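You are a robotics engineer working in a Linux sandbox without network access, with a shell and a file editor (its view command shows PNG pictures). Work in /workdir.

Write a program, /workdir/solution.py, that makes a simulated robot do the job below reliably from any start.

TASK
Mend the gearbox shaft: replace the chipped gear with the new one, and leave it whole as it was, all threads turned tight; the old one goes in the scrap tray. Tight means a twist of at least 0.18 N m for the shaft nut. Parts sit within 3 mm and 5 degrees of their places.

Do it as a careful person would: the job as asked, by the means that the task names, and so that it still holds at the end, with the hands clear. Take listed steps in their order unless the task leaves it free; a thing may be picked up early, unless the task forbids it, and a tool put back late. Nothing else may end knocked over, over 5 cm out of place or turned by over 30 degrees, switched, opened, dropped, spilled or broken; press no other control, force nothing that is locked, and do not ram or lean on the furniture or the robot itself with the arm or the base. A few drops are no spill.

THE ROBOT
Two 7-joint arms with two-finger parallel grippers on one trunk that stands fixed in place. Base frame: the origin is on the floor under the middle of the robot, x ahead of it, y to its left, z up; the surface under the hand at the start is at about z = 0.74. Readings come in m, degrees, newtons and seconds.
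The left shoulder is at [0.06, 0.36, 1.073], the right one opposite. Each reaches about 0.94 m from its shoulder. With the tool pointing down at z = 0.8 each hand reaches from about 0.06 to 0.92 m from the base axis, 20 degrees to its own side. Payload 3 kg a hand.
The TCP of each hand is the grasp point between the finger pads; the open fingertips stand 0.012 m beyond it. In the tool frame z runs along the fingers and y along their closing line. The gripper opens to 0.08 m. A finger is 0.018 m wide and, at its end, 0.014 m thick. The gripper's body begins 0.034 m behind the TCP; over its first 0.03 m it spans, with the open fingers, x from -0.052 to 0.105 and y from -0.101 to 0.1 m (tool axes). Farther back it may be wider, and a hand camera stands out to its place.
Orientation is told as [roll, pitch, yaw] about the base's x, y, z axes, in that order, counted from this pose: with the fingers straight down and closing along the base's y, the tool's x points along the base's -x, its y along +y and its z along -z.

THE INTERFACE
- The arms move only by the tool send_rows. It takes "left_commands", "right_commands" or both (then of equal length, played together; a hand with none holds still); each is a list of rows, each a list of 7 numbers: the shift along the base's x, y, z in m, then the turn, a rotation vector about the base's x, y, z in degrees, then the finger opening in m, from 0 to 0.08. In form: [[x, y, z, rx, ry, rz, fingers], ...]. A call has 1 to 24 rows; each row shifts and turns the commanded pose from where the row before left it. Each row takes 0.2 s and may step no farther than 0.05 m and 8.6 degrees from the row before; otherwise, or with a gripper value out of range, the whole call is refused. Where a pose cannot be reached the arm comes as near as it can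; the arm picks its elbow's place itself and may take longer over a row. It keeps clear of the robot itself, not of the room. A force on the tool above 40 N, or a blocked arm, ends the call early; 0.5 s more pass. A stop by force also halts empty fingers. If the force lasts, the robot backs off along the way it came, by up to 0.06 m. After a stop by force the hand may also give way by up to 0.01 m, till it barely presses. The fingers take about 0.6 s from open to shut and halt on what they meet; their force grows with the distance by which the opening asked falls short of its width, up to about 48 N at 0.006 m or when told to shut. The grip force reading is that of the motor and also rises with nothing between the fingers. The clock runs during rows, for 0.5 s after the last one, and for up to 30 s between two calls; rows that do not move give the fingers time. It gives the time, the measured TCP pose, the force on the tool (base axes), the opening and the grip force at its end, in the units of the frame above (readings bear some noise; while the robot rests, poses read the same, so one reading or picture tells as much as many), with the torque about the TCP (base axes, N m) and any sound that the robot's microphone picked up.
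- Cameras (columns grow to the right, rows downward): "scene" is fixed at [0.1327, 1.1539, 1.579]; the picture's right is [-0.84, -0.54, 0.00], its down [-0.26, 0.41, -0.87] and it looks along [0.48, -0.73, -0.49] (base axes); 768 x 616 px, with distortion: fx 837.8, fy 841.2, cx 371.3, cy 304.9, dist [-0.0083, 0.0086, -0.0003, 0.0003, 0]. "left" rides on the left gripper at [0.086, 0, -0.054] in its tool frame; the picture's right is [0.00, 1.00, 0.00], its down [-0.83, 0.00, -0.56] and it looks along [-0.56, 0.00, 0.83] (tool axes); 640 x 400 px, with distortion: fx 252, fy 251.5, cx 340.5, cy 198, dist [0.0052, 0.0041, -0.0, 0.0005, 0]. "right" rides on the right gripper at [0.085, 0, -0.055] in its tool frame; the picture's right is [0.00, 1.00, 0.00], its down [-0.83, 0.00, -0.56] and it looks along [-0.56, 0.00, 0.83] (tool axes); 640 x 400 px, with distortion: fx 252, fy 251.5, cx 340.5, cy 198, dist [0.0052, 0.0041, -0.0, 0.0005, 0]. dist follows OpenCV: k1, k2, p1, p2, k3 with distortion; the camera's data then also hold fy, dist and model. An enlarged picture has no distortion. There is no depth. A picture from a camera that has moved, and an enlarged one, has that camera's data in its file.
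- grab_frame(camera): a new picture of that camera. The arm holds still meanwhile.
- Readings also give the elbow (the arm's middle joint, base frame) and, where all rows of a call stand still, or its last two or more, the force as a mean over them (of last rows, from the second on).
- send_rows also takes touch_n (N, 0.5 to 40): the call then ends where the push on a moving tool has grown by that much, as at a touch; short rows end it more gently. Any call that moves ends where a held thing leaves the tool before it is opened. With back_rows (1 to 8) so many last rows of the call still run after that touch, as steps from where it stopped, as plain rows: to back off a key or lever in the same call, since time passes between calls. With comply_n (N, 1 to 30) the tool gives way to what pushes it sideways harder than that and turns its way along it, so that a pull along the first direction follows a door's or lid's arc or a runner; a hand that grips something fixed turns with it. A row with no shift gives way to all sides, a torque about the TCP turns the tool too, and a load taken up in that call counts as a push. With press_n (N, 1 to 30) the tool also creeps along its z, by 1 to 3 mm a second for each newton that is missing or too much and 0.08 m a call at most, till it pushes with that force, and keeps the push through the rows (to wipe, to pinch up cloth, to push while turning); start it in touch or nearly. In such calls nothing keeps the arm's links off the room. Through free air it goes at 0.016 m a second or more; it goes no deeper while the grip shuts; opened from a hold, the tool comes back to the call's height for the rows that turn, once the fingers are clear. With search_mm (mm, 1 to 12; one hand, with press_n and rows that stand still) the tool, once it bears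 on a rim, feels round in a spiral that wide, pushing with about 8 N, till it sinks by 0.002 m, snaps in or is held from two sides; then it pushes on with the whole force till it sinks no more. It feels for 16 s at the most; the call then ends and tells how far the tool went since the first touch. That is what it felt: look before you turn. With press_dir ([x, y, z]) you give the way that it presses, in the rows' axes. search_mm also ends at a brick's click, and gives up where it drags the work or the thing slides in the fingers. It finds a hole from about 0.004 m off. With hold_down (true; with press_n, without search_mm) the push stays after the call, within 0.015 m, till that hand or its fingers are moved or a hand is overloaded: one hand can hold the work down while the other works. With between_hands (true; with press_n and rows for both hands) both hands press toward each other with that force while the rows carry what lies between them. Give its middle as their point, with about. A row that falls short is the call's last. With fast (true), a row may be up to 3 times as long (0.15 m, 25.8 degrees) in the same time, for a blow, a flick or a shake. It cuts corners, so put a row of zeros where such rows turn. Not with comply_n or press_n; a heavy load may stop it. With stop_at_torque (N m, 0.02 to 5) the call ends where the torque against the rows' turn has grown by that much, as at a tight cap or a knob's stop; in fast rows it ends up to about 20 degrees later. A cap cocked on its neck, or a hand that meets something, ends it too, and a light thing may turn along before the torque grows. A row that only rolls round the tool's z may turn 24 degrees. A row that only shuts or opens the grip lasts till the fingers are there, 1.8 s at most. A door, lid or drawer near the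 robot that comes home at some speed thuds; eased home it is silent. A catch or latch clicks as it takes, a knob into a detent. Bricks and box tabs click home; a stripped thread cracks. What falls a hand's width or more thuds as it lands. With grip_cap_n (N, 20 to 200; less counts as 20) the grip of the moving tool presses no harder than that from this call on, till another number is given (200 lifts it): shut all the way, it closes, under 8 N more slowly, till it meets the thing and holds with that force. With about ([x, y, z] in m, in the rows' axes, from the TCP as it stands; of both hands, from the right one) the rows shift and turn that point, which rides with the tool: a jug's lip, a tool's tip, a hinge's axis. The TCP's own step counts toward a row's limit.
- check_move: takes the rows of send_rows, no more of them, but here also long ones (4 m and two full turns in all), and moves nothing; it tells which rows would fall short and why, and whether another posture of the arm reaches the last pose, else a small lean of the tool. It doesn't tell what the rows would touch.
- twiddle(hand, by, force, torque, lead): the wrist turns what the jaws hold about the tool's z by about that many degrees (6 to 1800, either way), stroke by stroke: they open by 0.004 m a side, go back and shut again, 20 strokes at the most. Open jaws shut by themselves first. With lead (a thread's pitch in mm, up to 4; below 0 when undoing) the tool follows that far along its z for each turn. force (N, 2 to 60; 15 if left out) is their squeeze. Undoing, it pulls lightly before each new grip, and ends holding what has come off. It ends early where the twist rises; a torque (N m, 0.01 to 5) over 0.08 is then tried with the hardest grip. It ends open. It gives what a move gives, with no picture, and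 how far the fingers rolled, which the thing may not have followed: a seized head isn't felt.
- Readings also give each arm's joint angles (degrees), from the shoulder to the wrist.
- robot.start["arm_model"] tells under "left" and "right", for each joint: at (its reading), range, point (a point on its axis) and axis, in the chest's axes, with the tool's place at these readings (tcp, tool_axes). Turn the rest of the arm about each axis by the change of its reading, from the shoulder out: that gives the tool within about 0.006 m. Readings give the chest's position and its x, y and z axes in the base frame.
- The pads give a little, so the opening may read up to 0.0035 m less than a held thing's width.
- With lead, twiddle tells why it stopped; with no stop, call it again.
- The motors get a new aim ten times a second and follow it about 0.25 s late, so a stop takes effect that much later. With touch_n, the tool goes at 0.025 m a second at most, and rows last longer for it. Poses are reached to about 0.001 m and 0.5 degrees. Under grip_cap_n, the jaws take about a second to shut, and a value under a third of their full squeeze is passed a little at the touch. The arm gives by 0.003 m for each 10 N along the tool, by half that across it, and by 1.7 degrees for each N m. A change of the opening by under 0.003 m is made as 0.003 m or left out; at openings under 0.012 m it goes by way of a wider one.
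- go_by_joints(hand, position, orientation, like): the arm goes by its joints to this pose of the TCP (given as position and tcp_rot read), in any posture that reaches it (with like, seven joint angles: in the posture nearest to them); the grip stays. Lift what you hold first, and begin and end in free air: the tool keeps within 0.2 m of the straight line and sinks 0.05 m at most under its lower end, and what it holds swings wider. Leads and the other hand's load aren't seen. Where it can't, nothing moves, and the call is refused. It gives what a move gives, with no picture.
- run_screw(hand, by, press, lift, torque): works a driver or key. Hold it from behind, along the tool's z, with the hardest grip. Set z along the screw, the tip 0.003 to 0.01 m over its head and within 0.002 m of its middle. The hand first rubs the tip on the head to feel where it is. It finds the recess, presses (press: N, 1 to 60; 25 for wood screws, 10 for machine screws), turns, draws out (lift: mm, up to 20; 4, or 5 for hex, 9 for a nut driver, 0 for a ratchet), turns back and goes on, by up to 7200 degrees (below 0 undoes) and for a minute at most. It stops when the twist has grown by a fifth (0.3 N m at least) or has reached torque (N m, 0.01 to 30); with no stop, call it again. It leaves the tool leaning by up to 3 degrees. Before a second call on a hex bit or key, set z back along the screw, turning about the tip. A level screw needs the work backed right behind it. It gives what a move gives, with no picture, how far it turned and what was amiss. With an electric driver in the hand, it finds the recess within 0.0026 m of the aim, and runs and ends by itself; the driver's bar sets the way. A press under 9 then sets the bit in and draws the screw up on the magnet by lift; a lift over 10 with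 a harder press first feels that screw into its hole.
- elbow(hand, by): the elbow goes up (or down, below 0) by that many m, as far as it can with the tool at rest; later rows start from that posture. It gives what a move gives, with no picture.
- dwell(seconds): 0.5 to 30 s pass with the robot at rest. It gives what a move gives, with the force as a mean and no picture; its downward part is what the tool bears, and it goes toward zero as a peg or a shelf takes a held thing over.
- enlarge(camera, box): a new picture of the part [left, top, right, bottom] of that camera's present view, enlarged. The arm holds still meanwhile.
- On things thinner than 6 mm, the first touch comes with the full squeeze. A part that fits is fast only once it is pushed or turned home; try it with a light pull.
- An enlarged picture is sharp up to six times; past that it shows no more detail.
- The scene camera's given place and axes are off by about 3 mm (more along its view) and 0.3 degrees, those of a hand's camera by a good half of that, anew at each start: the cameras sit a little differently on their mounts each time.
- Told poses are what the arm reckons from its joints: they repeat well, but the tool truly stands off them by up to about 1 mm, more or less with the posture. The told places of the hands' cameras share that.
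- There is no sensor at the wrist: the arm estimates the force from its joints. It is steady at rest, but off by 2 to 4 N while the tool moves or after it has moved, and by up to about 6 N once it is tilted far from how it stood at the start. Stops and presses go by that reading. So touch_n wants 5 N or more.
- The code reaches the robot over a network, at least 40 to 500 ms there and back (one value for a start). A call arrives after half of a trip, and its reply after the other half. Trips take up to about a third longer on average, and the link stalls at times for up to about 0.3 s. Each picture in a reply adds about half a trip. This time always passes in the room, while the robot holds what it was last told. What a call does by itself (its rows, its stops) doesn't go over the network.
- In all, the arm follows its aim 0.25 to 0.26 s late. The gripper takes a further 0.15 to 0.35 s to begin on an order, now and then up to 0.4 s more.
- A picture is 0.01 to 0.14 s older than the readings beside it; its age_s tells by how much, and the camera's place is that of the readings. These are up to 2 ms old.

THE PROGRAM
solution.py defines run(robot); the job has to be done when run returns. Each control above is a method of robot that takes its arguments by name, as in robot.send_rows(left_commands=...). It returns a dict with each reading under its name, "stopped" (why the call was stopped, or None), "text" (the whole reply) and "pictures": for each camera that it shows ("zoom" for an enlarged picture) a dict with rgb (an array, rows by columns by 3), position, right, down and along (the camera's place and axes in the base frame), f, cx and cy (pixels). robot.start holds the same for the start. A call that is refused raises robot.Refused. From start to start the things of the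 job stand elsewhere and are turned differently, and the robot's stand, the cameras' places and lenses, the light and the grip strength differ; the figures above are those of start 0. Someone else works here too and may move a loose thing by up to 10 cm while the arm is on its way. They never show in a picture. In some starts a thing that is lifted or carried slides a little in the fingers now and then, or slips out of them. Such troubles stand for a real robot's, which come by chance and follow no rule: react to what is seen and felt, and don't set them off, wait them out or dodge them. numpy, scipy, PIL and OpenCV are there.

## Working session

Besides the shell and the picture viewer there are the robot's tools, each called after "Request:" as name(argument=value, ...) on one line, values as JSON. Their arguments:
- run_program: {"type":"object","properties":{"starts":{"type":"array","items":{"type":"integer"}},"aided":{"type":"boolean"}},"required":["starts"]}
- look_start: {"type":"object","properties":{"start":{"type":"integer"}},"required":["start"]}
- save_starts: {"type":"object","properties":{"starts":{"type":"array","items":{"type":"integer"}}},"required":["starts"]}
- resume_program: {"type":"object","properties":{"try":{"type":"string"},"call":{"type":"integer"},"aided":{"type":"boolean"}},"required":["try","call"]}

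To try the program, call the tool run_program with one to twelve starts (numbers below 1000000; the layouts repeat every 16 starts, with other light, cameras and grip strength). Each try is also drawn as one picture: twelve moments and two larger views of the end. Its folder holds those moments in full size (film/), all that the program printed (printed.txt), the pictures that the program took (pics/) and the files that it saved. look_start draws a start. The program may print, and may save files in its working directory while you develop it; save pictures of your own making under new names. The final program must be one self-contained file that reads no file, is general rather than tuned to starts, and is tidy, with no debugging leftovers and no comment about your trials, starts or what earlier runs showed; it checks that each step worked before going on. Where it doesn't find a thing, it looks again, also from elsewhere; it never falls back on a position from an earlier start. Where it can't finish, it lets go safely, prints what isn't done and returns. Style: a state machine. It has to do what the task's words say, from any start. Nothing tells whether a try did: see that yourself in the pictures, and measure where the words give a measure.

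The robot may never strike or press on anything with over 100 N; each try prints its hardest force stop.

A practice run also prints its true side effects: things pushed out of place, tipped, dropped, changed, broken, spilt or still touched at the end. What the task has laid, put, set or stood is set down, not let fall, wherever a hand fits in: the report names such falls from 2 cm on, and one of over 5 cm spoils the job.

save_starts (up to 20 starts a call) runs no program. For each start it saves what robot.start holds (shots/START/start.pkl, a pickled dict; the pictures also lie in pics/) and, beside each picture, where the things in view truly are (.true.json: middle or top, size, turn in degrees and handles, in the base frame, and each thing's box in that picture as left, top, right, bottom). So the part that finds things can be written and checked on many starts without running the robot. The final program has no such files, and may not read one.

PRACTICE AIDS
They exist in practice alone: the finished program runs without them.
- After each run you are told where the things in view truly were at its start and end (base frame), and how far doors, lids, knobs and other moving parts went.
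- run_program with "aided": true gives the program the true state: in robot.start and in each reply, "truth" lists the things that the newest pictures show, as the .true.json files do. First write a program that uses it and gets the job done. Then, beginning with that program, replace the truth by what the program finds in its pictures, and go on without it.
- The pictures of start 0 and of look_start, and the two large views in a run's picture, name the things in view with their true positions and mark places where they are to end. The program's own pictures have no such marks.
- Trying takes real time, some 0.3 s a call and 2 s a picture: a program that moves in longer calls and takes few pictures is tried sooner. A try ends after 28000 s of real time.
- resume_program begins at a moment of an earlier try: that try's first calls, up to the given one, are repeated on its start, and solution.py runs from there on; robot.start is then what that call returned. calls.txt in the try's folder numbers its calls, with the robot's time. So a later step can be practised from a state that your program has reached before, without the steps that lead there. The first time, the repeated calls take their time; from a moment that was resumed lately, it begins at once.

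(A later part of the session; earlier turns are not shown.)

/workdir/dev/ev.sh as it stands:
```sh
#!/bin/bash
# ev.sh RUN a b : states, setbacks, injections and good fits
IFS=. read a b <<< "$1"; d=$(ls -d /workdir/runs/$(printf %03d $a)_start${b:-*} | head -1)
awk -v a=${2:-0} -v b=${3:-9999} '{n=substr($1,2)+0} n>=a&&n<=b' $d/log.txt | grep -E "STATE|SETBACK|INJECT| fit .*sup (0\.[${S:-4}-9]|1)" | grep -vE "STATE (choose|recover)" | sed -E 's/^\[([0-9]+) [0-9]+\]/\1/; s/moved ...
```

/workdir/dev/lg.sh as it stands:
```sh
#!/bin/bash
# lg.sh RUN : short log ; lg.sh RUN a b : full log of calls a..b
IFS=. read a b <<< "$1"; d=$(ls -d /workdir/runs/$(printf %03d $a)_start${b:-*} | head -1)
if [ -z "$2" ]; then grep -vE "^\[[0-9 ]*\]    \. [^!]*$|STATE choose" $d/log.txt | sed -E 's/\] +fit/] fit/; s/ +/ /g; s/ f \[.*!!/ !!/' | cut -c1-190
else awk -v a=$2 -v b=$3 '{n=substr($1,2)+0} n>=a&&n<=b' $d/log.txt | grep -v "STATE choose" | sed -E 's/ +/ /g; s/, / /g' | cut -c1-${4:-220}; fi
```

Request:
run_program(starts=[53000,53001,53003,53004,53005,53007,53011,53013,53015,53017,53021,53027])

```text
start 53000: the program ran to its end; ended at 589 s after 305 calls; force stops 0; side effects: none; picture: runs/043_start53000/film.png
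truly, at the start (base frame, m): large gear middle [0.77, 0.17, 0.778], turned -90.0 degrees; brass synchro ring middle [0.77, 0.17, 0.785], turned -90.0 degrees; synchro hub middle [0.77, 0.17, 0.795], turned -90.0 degrees; brass synchro ring middle [0.77, 0.17, 0.805], turned -90.0 degrees; new gear middle [0.667, 0.117, 0.751], turned -2.0 degrees; black spacer middle [0.77, 0.17, 0.831], turned -90.0 degrees; small gear middle [0.77, 0.17, 0.849], turned -90.0 degrees; brass synchro ring middle [0.77, 0.17, 0.856], turned -90.0 degrees; synchro hub middle [0.77, 0.17, 0.866], turned -90.0 degrees; ball bearing middle [0.77, 0.17, 0.88], turned -90.0 degrees; shaft nut middle [0.77, 0.17, 0.895], turned -90.0 degrees; chipped gear middle [0.77, 0.17, 0.813], turned -90.0 degrees; scrap tray top [0.82, -0.13, 0.744], turned -90.0 degrees; scrap tray middle [0.82, -0.13, 0.755], turned -90.0 degrees
truly, at the end (base frame, m): large gear middle [0.77, 0.17, 0.778], turned -90.0 degrees; brass synchro ring middle [0.77, 0.17, 0.785], turned -90.0 degrees; synchro hub middle [0.77, 0.17, 0.795], turned -90.0 degrees; brass synchro ring middle [0.77, 0.17, 0.805], turned -90.0 degrees; new gear middle [0.77, 0.17, 0.813], turned 5.0 degrees; black spacer middle [0.77, 0.17, 0.831], turned -84.0 degrees; small gear middle [0.77, 0.17, 0.849], turned -70.0 degrees; brass synchro ring middle [0.77, 0.17, 0.856], turned -69.0 degrees; synchro hub middle [0.77, 0.17, 0.866], turned -90.0 degrees; ball bearing middle [0.77, 0.17, 0.88], turned -81.0 degrees; shaft nut middle [0.77, 0.17, 0.895], turned -70.0 degrees; chipped gear middle [0.821, -0.132, 0.755], turned -119.0 degrees; scrap tray top [0.82, -0.13, 0.744], turned -90.0 degrees; top left locker door middle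 [0.804, -0.651, 1.357], turned to 0.0 degrees (shut 0.0, open 105.0)
truly, parts that move: top left locker door turns from 0 (shut) to 105 (open) degrees: 0 at the start, 0 to 0 on the way, 0 at the end
fetch: the new gear is not where it was
Done
calls 305 sim 589 real 1018

start 53001: the program ran to its end; ended at 609 s after 314 calls; force stops 0; side effects: none; picture: runs/043_start53001/film.png
truly, at the start (base frame, m): large gear middle [0.77, -0.03, 0.778], turned -90.0 degrees; synchro hub middle [0.77, -0.03, 0.795], turned -90.0 degrees; brass synchro ring middle [0.77, -0.03, 0.805], turned -90.0 degrees; new gear middle [0.858, -0.064, 0.751], turned -120.0 degrees; black spacer middle [0.77, -0.03, 0.831], turned -90.0 degrees; small gear middle [0.77, -0.03, 0.849], turned -90.0 degrees; synchro hub middle [0.77, -0.03, 0.866], turned -90.0 degrees; ball bearing middle [0.77, -0.03, 0.88], turned -90.0 degrees; shaft nut middle [0.77, -0.03, 0.895], turned -90.0 degrees; chipped gear middle [0.77, -0.03, 0.813], turned -90.0 degrees; scrap tray top [0.655, -0.175, 0.744], turned -115.0 degrees; scrap tray middle [0.655, -0.175, 0.755], turned -115.0 degrees
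truly, at the end (base frame, m): large gear middle [0.77, -0.03, 0.778], turned -90.0 degrees; brass synchro ring middle [0.77, -0.03, 0.785], turned -90.0 degrees; synchro hub middle [0.77, -0.03, 0.795], turned -90.0 degrees; brass synchro ring middle [0.77, -0.03, 0.805], turned -90.0 degrees; new gear middle [0.77, -0.031, 0.813], turned -163.0 degrees; black spacer middle [0.77, -0.03, 0.831], turned -84.0 degrees; small gear middle [0.77, -0.03, 0.849], turned -90.0 degrees; synchro hub middle [0.77, -0.03, 0.866], turned -89.0 degrees; ball bearing middle [0.77, -0.03, 0.88], turned 83.0 degrees; shaft nut middle [0.77, -0.03, 0.895], turned -100.0 degrees; chipped gear middle [0.652, -0.176, 0.755], turned -102.0 degrees; scrap tray top [0.655, -0.174, 0.744], turned -115.0 degrees; leaflet middle [0.902, 0.291, 0.873], turned -95.0 degrees; scrap tray middle [0.655, -0.174, 0.755], turned -115.0 degrees
truly, parts that move: bottom left locker door turns from 0 (shut) to 105 (open) degrees: 0 at the start, 0 to 0 on the way, 0 at the end
slide_on: the ball bearing is not in the fingers
Done
calls 314 sim 609 real 1024

start 53003: the program ran to its end; ended at 1434 s after 580 calls; force stops 0; side effects: none; picture: runs/043_start53003/film.png
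truly, at the start (base frame, m): large gear middle [0.77, 0.17, 0.778], turned -90.0 degrees; synchro hub middle [0.77, 0.17, 0.795], turned -90.0 degrees; brass synchro ring middle [0.77, 0.17, 0.805], turned -90.0 degrees; new gear middle [0.8, 0.017, 0.751], turned 116.0 degrees; black spacer middle [0.77, 0.17, 0.831], turned -90.0 degrees; small gear middle [0.77, 0.17, 0.849], turned -90.0 degrees; brass synchro ring middle [0.77, 0.17, 0.856], turned -90.0 degrees; synchro hub middle [0.77, 0.17, 0.866], turned -90.0 degrees; ball bearing middle [0.77, 0.17, 0.88], turned -90.0 degrees; shaft nut middle [0.77, 0.17, 0.895], turned -90.0 degrees; chipped gear middle [0.77, 0.17, 0.813], turned -90.0 degrees; scrap tray top [0.82, -0.13, 0.744], turned -90.0 degrees
truly, at the end (base frame, m): large gear middle [0.77, 0.17, 0.778], turned -90.0 degrees; synchro hub middle [0.77, 0.17, 0.795], turned -90.0 degrees; brass synchro ring middle [0.77, 0.17, 0.805], turned -90.0 degrees; new gear middle [0.77, 0.17, 0.813], turned 124.0 degrees; black spacer middle [0.77, 0.17, 0.831], turned -81.0 degrees; small gear middle [0.77, 0.17, 0.849], turned -114.0 degrees; brass synchro ring middle [0.77, 0.171, 0.856], turned -113.0 degrees; synchro hub middle [0.77, 0.17, 0.866], turned -90.0 degrees; ball bearing middle [0.77, 0.17, 0.88], turned -69.0 degrees; shaft nut middle [0.77, 0.17, 0.895], turned -131.0 degrees; chipped gear middle [0.82, -0.131, 0.755], turned -139.0 degrees; scrap tray top [0.82, -0.13, 0.744], turned -90.0 degrees; leaflet middle [0.901, 0.502, 0.873], turned -100.0 degrees; top left locker door middle [0.804, -0.651, 1.357], turned to 0.0 degrees (shut 0.0, open 105.0)
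truly, parts that move: top left locker door turns from 0 (shut) to 105 (open) degrees: 0 at the start, 0 to 0 on the way, 0 at the end
park: the shaft nut is not in the fingers
park: the ball bearing is not in the fingers
slide_on: the new gear does not go onto the shaft
slide_on: the new gear does not go onto the shaft
slide_on: the new gear does not go onto the shaft
slide_on: the new gear does not go onto the shaft
slide_on: the new gear does not go onto the shaft
slide_on: the new gear does not go onto the shaft
Done
calls 580 sim 1434 real 2203

start 53004: the program ran to its end; ended at 693 s after 305 calls; force stops 0; side effects: none; picture: runs/043_start53004/film.png
truly, at the start (base frame, m): large gear middle [0.77, 0.17, 0.778], turned -90.0 degrees; brass synchro ring middle [0.77, 0.17, 0.785], turned -90.0 degrees; synchro hub middle [0.77, 0.17, 0.795], turned -90.0 degrees; brass synchro ring middle [0.77, 0.17, 0.805], turned -90.0 degrees; new gear middle [0.727, 0.014, 0.751], turned -82.0 degrees; black spacer middle [0.77, 0.17, 0.831], turned -90.0 degrees; small gear middle [0.77, 0.17, 0.849], turned -90.0 degrees; brass synchro ring middle [0.77, 0.17, 0.856], turned -90.0 degrees; synchro hub middle [0.77, 0.17, 0.866], turned -90.0 degrees; ball bearing middle [0.77, 0.17, 0.88], turned -90.0 degrees; shaft nut middle [0.77, 0.17, 0.895], turned -90.0 degrees; chipped gear middle [0.77, 0.17, 0.813], turned -90.0 degrees; scrap tray top [0.82, -0.13, 0.744], turned -90.0 degrees; scrap tray middle [0.82, -0.13, 0.755], turned -90.0 degrees
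truly, at the end (base frame, m): large gear middle [0.77, 0.17, 0.778], turned -90.0 degrees; brass synchro ring middle [0.77, 0.17, 0.785], turned -90.0 degrees; synchro hub middle [0.77, 0.17, 0.795], turned -90.0 degrees; brass synchro ring middle [0.77, 0.17, 0.805], turned -90.0 degrees; new gear middle [0.77, 0.17, 0.813], turned -64.0 degrees; black spacer middle [0.77, 0.17, 0.831], turned -86.0 degrees; small gear middle [0.769, 0.17, 0.849], turned -45.0 degrees; brass synchro ring middle [0.77, 0.17, 0.856], turned -45.0 degrees; synchro hub middle [0.77, 0.17, 0.866], turned -90.0 degrees; ball bearing middle [0.77, 0.17, 0.88], turned -80.0 degrees; shaft nut middle [0.77, 0.17, 0.895], turned -70.0 degrees; chipped gear middle [0.823, -0.131, 0.755], turned -140.0 degrees; scrap tray top [0.82, -0.13, 0.744], turned -90.0 degrees
Done
calls 305 sim 693 real 1053

start 53005: the program ran to its end; ended at 654 s after 322 calls; force stops 0; side effects: none; picture: runs/043_start53005/film.png
truly, at the start (base frame, m): large gear middle [0.77, 0.17, 0.778], turned -90.0 degrees; brass synchro ring middle [0.77, 0.17, 0.785], turned -90.0 degrees; synchro hub middle [0.77, 0.17, 0.795], turned -90.0 degrees; brass synchro ring middle [0.77, 0.17, 0.805], turned -90.0 degrees; new gear middle [0.864, 0.095, 0.751], turned 8.0 degrees; black spacer middle [0.77, 0.17, 0.831], turned -90.0 degrees; small gear middle [0.77, 0.17, 0.849], turned -90.0 degrees; brass synchro ring middle [0.77, 0.17, 0.856], turned -90.0 degrees; synchro hub middle [0.77, 0.17, 0.866], turned -90.0 degrees; ball bearing middle [0.77, 0.17, 0.88], turned -90.0 degrees; shaft nut middle [0.77, 0.17, 0.895], turned -90.0 degrees; chipped gear middle [0.77, 0.17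, 0.813], turned -90.0 degrees; scrap tray top [0.82, -0.13, 0.744], turned -90.0 degrees
truly, at the end (base frame, m): large gear middle [0.77, 0.17, 0.778], turned -90.0 degrees; brass synchro ring middle [0.77, 0.17, 0.785], turned -90.0 degrees; synchro hub middle [0.77, 0.17, 0.795], turned -90.0 degrees; brass synchro ring middle [0.77, 0.17, 0.805], turned -90.0 degrees; new gear middle [0.77, 0.17, 0.813], turned 64.0 degrees; black spacer middle [0.77, 0.17, 0.831], turned -84.0 degrees; small gear middle [0.77, 0.17, 0.849], turned -84.0 degrees; brass synchro ring middle [0.77, 0.17, 0.856], turned -84.0 degrees; synchro hub middle [0.77, 0.17, 0.866], turned -89.0 degrees; ball bearing middle [0.77, 0.17, 0.88], turned -89.0 degrees; shaft nut middle [0.77, 0.17, 0.895], turned -70.0 degrees; chipped gear middle [0.822, -0.131, 0.755], turned -131.0 degrees; scrap tray top [0.82, -0.13, 0.744], turned -90.0 degrees; leaflet middle [0.923, 0.467, 0.873], turned -78.0 degrees
drag: the new gear is not where it was
Done
calls 322 sim 654 real 1091

start 53007: the program ran to its end; ended at 653 s after 347 calls; force stops 0; side effects: none; picture: runs/043_start53007/film.png
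truly, at the start (base frame, m): large gear middle [0.77, 0.17, 0.778], turned -90.0 degrees; brass synchro ring middle [0.77, 0.17, 0.785], turned -90.0 degrees; synchro hub middle [0.77, 0.17, 0.795], turned -90.0 degrees; brass synchro ring middle [0.77, 0.17, 0.805], turned -90.0 degrees; new gear middle [0.825, 0.054, 0.751], turned -41.0 degrees; black spacer middle [0.77, 0.17, 0.831], turned -90.0 degrees; small gear middle [0.77, 0.17, 0.849], turned -90.0 degrees; brass synchro ring middle [0.77, 0.17, 0.856], turned -90.0 degrees; synchro hub middle [0.77, 0.17, 0.866], turned -90.0 degrees; ball bearing middle [0.77, 0.17, 0.88], turned -90.0 degrees; shaft nut middle [0.77, 0.17, 0.895], turned -90.0 degrees; chipped gear middle [0.77, 0.17, 0.813], turned -90.0 degrees; scrap tray top [0.82, -0.13, 0.744], turned -90.0 degrees; scrap tray middle [0.82, -0.13, 0.755], turned -90.0 degrees
truly, at the end (base frame, m): large gear middle [0.77, 0.17, 0.778], turned -90.0 degrees; brass synchro ring middle [0.77, 0.17, 0.785], turned -90.0 degrees; synchro hub middle [0.77, 0.17, 0.795], turned -90.0 degrees; brass synchro ring middle [0.77, 0.17, 0.805], turned -90.0 degrees; new gear middle [0.77, 0.17, 0.813], turned -57.0 degrees; black spacer middle [0.77, 0.17, 0.831], turned -34.0 degrees; small gear middle [0.77, 0.17, 0.849], turned -85.0 degrees; brass synchro ring middle [0.77, 0.17, 0.856], turned -85.0 degrees; synchro hub middle [0.77, 0.17, 0.866], turned 30.0 degrees; ball bearing middle [0.77, 0.17, 0.88], turned -80.0 degrees; shaft nut middle [0.77, 0.17, 0.895], turned -71.0 degrees; chipped gear middle [0.823, -0.13, 0.755], turned -146.0 degrees; scrap tray top [0.82, -0.13, 0.744], turned -90.0 degrees; leaflet middle [0.986, 0.333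, 0.873], turned -87.0 degrees
park: the synchro hub is not in the fingers
slide_on: the spacer is not in the fingers
Done
calls 347 sim 653 real 1088

start 53011: the program ran to its end; ended at 471 s after 230 calls; force stops 0; side effects: none; picture: runs/043_start53011/film.png
truly, at the start (base frame, m): large gear middle [0.77, 0.17, 0.778], turned -90.0 degrees; synchro hub middle [0.77, 0.17, 0.795], turned -90.0 degrees; brass synchro ring middle [0.77, 0.17, 0.805], turned -90.0 degrees; new gear middle [0.875, 0.119, 0.751], turned -6.0 degrees; black spacer middle [0.77, 0.17, 0.831], turned -90.0 degrees; small gear middle [0.77, 0.17, 0.849], turned -90.0 degrees; synchro hub middle [0.77, 0.17, 0.866], turned -90.0 degrees; ball bearing middle [0.77, 0.17, 0.88], turned -90.0 degrees; shaft nut middle [0.77, 0.17, 0.895], turned -90.0 degrees; chipped gear middle [0.77, 0.17, 0.813], turned -90.0 degrees; scrap tray top [0.82, -0.13, 0.744], turned -90.0 degrees; scrap tray middle [0.82, -0.13, 0.755], turned -90.0 degrees
truly, at the end (base frame, m): large gear middle [0.77, 0.17, 0.778], turned -90.0 degrees; synchro hub middle [0.77, 0.17, 0.795], turned -90.0 degrees; brass synchro ring middle [0.77, 0.17, 0.805], turned -90.0 degrees; new gear middle [0.952, 0.172, 0.751], turned -7.0 degrees; black spacer middle [0.635, 0.235, 0.747], turned -86.0 degrees; small gear middle [0.83, 0.34, 0.751], turned -76.0 degrees; brass synchro ring middle [0.83, 0.34, 0.758], turned -76.0 degrees; synchro hub middle [0.65, 0.445, 0.749], turned -62.0 degrees; ball bearing middle [0.605, 0.34, 0.747], turned -72.0 degrees; shaft nut middle [0.754, 0.414, 0.746], turned 70.0 degrees; chipped gear middle [0.821, -0.129, 0.755], turned -138.0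 degrees; scrap tray top [0.82, -0.13, 0.744], turned -90.0 degrees; top left locker door middle [0.804, -0.651, 1.357], turned to 0.0 degrees (shut 0.0, open 105.0); leaflet middle [1.021, 0.469, 0.873], turned -99.0 degrees
truly, parts that move: top left locker door turns from 0 (shut) to 105 (open) degrees: 0 at the start, 0 to 0 on the way, 0 at the end
scrap: the chipped gear is not in the fingers
drag: the new gear is not where it was
fetch: the new gear is out of reach
fetch: the new gear is out of reach
fetch: the new gear is out of reach
fetch: the new gear is out of reach
fetch: the new gear is out of reach
fetch: the new gear is out of reach
fetch: the new gear is out of reach
fetch: the new gear is out of reach
fetch: the new gear is out of reach
fetch: the new gear is out of reach
fetch: the new gear is out of reach
fetch: the new gear is out of reach
fetch: the new gear is out of reach
fetch: the new gear is out of reach
fetch: the new gear is out of reach
fetch: the new gear is out of reach
fetch: the new gear is out of reach
fetch: the new gear is out of reach
Not done: the shaft nut is not in its place; the ball bearing is not in its place; the synchro hub is not in its place; the small gear is not in its place; the spacer is not in its place; the new gear is not in its place; the nut has not been tightened
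calls 230 sim 471 real 833

start 53013: the program ran to its end; ended at 593 s after 304 calls; force stops 0; side effects: none; picture: runs/043_start53013/film.png
truly, at the start (base frame, m): large gear middle [0.77, 0.17, 0.778], turned -90.0 degrees; synchro hub middle [0.77, 0.17, 0.795], turned -90.0 degrees; brass synchro ring middle [0.77, 0.17, 0.805], turned -90.0 degrees; new gear middle [0.882, 0.073, 0.751], turned -108.0 degrees; black spacer middle [0.77, 0.17, 0.831], turned -90.0 degrees; small gear middle [0.77, 0.17, 0.849], turned -90.0 degrees; brass synchro ring middle [0.77, 0.17, 0.856], turned -90.0 degrees; synchro hub middle [0.77, 0.17, 0.866], turned -90.0 degrees; ball bearing middle [0.77, 0.17, 0.88], turned -90.0 degrees; shaft nut middle [0.77, 0.17, 0.895], turned -90.0 degrees; chipped gear middle [0.77, 0.17, 0.813], turned -90.0 degrees; scrap tray top [0.82, -0.13, 0.744], turned -90.0 degrees; scrap tray middle [0.82, -0.13, 0.755], turned -90.0 degrees
truly, at the end (base frame, m): large gear middle [0.77, 0.17, 0.778], turned -90.0 degrees; synchro hub middle [0.77, 0.17, 0.795], turned -90.0 degrees; brass synchro ring middle [0.77, 0.17, 0.805], turned -90.0 degrees; new gear middle [0.77, 0.17, 0.813], turned -85.0 degrees; black spacer middle [0.77, 0.17, 0.831], turned -85.0 degrees; small gear middle [0.77, 0.169, 0.849], turned -75.0 degrees; brass synchro ring middle [0.77, 0.169, 0.856], turned -75.0 degrees; synchro hub middle [0.77, 0.17, 0.866], turned -90.0 degrees; ball bearing middle [0.77, 0.17, 0.88], turned -84.0 degrees; shaft nut middle [0.77, 0.17, 0.895], turned -70.0 degrees; chipped gear middle [0.821, -0.13, 0.755], turned -143.0 degrees; scrap tray top [0.82, -0.13, 0.744], turned -90.0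 degrees; top left locker door middle [0.804, -0.651, 1.357], turned to 0.0 degrees (shut 0.0, open 105.0); leaflet middle [0.97, 0.503, 0.873], turned -102.0 degrees
truly, parts that move: top left locker door turns from 0 (shut) to 105 (open) degrees: 0 at the start, 0 to 0 on the way, 0 at the end
Done
calls 304 sim 593 real 1010

start 53015: the program ran to its end; ended at 569 s after 307 calls; force stops 0; side effects: none; picture: runs/043_start53015/film.png
truly, at the start (base frame, m): large gear middle [0.77, 0.17, 0.778], turned -90.0 degrees; brass synchro ring middle [0.77, 0.17, 0.785], turned -90.0 degrees; synchro hub middle [0.77, 0.17, 0.795], turned -90.0 degrees; brass synchro ring middle [0.77, 0.17, 0.805], turned -90.0 degrees; new gear middle [0.714, 0.027, 0.751], turned 102.0 degrees; black spacer middle [0.77, 0.17, 0.831], turned -90.0 degrees; small gear middle [0.77, 0.17, 0.849], turned -90.0 degrees; brass synchro ring middle [0.77, 0.17, 0.856], turned -90.0 degrees; synchro hub middle [0.77, 0.17, 0.866], turned -90.0 degrees; ball bearing middle [0.77, 0.17, 0.88], turned -90.0 degrees; shaft nut middle [0.77, 0.17, 0.895], turned -90.0 degrees; chipped gear middle [0.77, 0.17, 0.813], turned -90.0 degrees; scrap tray top [0.82, -0.13, 0.744], turned -90.0 degrees
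truly, at the end (base frame, m): large gear middle [0.77, 0.17, 0.778], turned -90.0 degrees; brass synchro ring middle [0.77, 0.17, 0.785], turned -90.0 degrees; synchro hub middle [0.77, 0.17, 0.795], turned -90.0 degrees; brass synchro ring middle [0.77, 0.17, 0.805], turned -90.0 degrees; new gear middle [0.77, 0.17, 0.813], turned 120.0 degrees; black spacer middle [0.77, 0.17, 0.831], turned -85.0 degrees; small gear middle [0.77, 0.17, 0.849], turned -85.0 degrees; brass synchro ring middle [0.77, 0.17, 0.856], turned -85.0 degrees; synchro hub middle [0.77, 0.17, 0.866], turned -90.0 degrees; ball bearing middle [0.77, 0.17, 0.88], turned -80.0 degrees; shaft nut middle [0.77, 0.17, 0.895], turned -70.0 degrees; chipped gear middle [0.821, -0.13, 0.755], turned -151.0 degrees; scrap tray top [0.82, -0.13, 0.744], turned -90.0 degrees; leaflet middle [0.956, 0.34, 0.873], turned -96.0 degrees
Done
calls 307 sim 569 real 978

start 53017: the program ran to its end; ended at 613 s after 321 calls; force stops 0; side effects: none; picture: runs/043_start53017/film.png
truly, at the start (base frame, m): large gear middle [0.77, -0.03, 0.778], turned -90.0 degrees; synchro hub middle [0.77, -0.03, 0.795], turned -90.0 degrees; brass synchro ring middle [0.77, -0.03, 0.805], turned -90.0 degrees; new gear middle [0.858, -0.064, 0.751], turned -120.0 degrees; black spacer middle [0.77, -0.03, 0.831], turned -90.0 degrees; small gear middle [0.77, -0.03, 0.849], turned -90.0 degrees; synchro hub middle [0.77, -0.03, 0.866], turned -90.0 degrees; ball bearing middle [0.77, -0.03, 0.88], turned -90.0 degrees; shaft nut middle [0.77, -0.03, 0.895], turned -90.0 degrees; chipped gear middle [0.77, -0.03, 0.813], turned -90.0 degrees; scrap tray top [0.655, -0.175, 0.744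], turned -115.0 degrees; scrap tray middle [0.655, -0.175, 0.755], turned -115.0 degrees
truly, at the end (base frame, m): large gear middle [0.77, -0.03, 0.778], turned -90.0 degrees; brass synchro ring middle [0.77, -0.03, 0.785], turned -90.0 degrees; synchro hub middle [0.77, -0.03, 0.795], turned -90.0 degrees; brass synchro ring middle [0.77, -0.03, 0.805], turned -90.0 degrees; new gear middle [0.77, -0.03, 0.813], turned -133.0 degrees; black spacer middle [0.77, -0.03, 0.831], turned -82.0 degrees; small gear middle [0.77, -0.03, 0.849], turned -64.0 degrees; synchro hub middle [0.77, -0.03, 0.866], turned -90.0 degrees; ball bearing middle [0.77, -0.03, 0.88], turned -85.0 degrees; shaft nut middle [0.77, -0.03, 0.895], turned -101.0 degrees; chipped gear middle [0.655, -0.175, 0.755], turned -101.0 degrees; scrap tray top [0.655, -0.175, 0.744], turned -115.0 degrees; leaflet middle [0.902, 0.291, 0.873], turned -95.0 degrees; scrap tray middle [0.655, -0.175, 0.755], turned -115.0 degrees
fetch: the ball bearing is not where it was
Done
calls 321 sim 612 real 1040

start 53021: the program ran to its end; ended at 1165 s after 568 calls; force stops 0; side effects: none; picture: runs/043_start53021/film.png
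truly, at the start (base frame, m): large gear middle [0.77, 0.17, 0.778], turned -90.0 degrees; synchro hub middle [0.77, 0.17, 0.795], turned -90.0 degrees; brass synchro ring middle [0.77, 0.17, 0.805], turned -90.0 degrees; new gear middle [0.864, 0.095, 0.751], turned 8.0 degrees; black spacer middle [0.77, 0.17, 0.831], turned -90.0 degrees; small gear middle [0.77, 0.17, 0.849], turned -90.0 degrees; brass synchro ring middle [0.77, 0.17, 0.856], turned -90.0 degrees; synchro hub middle [0.77, 0.17, 0.866], turned -90.0 degrees; ball bearing middle [0.77, 0.17, 0.88], turned -90.0 degrees; shaft nut middle [0.77, 0.17, 0.895], turned -90.0 degrees; chipped gear middle [0.77, 0.17, 0.813], turned -90.0 degrees; scrap tray top [0.82, -0.13, 0.744], turned -90.0 degrees; scrap tray middle [0.82, -0.13, 0.755], turned -90.0 degrees
truly, at the end (base frame, m): large gear middle [0.77, 0.17, 0.778], turned -90.0 degrees; synchro hub middle [0.77, 0.17, 0.795], turned -90.0 degrees; brass synchro ring middle [0.77, 0.17, 0.805], turned -90.0 degrees; new gear middle [0.77, 0.17, 0.813], turned 35.0 degrees; black spacer middle [0.77, 0.17, 0.831], turned -90.0 degrees; small gear middle [0.77, 0.17, 0.849], turned -85.0 degrees; brass synchro ring middle [0.77, 0.169, 0.856], turned -85.0 degrees; synchro hub middle [0.77, 0.17, 0.866], turned -90.0 degrees; ball bearing middle [0.77, 0.17, 0.88], turned -101.0 degrees; shaft nut middle [0.663, 0.415, 0.755], turned -19.0 degrees; chipped gear middle [0.821, -0.132, 0.755], turned -143.0 degrees; scrap tray top [0.82, -0.13, 0.744], turned -90.0 degrees; leaflet middle [0.923, 0.467, 0.873], turned -78.0 degrees; top left locker door middle [0.804, -0.651, 1.357], turned to 0.0 degrees (shut 0.0, open 105.0)
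truly, parts that move: top left locker door turns from 0 (shut) to 105 (open) degrees: 0 at the start, 0 to 0 on the way, 0 at the end
fetch: the spacer is not where it was
slide_on: the shaft nut is not in the fingers
fetch: the shaft nut is not in the fingers
fetch: the shaft nut is not in the fingers
fetch: the shaft nut is not in the fingers
fetch: the shaft nut is not in the fingers
fetch: the shaft nut is not in the fingers
fetch: the shaft nut is not in the fingers
fetch: the shaft nut is not in the fingers
fetch: the shaft nut is not in the fingers
fetch: the shaft nut is not in the fingers
fetch: the shaft nut is not in the fingers
fetch: the shaft nut is not in the fingers
fetch: the shaft nut is not in the fingers
fetch: the shaft nut is not in the fingers
fetch: the shaft nut is not in the fingers
fetch: the shaft nut is not in the fingers
the shaft nut is not to be found
Not done: the shaft nut is not in its place; the nut has not been tightened
calls 568 sim 1165 real 1624

start 53027: the program ran to its end; ended at 614 s after 327 calls; force stops 0; side effects: none; picture: runs/043_start53027/film.png
truly, at the start (base frame, m): large gear middle [0.77, 0.17, 0.778], turned -90.0 degrees; synchro hub middle [0.77, 0.17, 0.795], turned -90.0 degrees; brass synchro ring middle [0.77, 0.17, 0.805], turned -90.0 degrees; new gear middle [0.875, 0.119, 0.751], turned -6.0 degrees; black spacer middle [0.77, 0.17, 0.831], turned -90.0 degrees; small gear middle [0.77, 0.17, 0.849], turned -90.0 degrees; synchro hub middle [0.77, 0.17, 0.866], turned -90.0 degrees; ball bearing middle [0.77, 0.17, 0.88], turned -90.0 degrees; shaft nut middle [0.77, 0.17, 0.895], turned -90.0 degrees; chipped gear middle [0.77, 0.17, 0.813], turned -90.0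 degrees; scrap tray top [0.82, -0.13, 0.744], turned -90.0 degrees
truly, at the end (base frame, m): large gear middle [0.77, 0.17, 0.778], turned -90.0 degrees; synchro hub middle [0.77, 0.17, 0.795], turned -90.0 degrees; brass synchro ring middle [0.77, 0.17, 0.805], turned -90.0 degrees; new gear middle [0.77, 0.17, 0.813], turned 21.0 degrees; black spacer middle [0.77, 0.17, 0.831], turned -86.0 degrees; small gear middle [0.77, 0.17, 0.849], turned -65.0 degrees; brass synchro ring middle [0.77, 0.17, 0.856], turned -65.0 degrees; synchro hub middle [0.77, 0.17, 0.866], turned -90.0 degrees; ball bearing middle [0.77, 0.17, 0.88], turned -80.0 degrees; shaft nut middle [0.77, 0.17, 0.895], turned -70.0 degrees; chipped gear middle [0.824, -0.136, 0.755], turned -137.0 degrees; scrap tray top [0.82, -0.13, 0.744], turned -90.0 degrees; top left locker door middle [0.804, -0.651, 1.357], turned to 0.0 degrees (shut 0.0, open 105.0); leaflet middle [1.021, 0.469, 0.873], turned -99.0 degrees
truly, parts that move: top left locker door turns from 0 (shut) to 105 (open) degrees: 0 at the start, 0 to 0 on the way, 0 at the end
Done
calls 327 sim 614 real 1041
```

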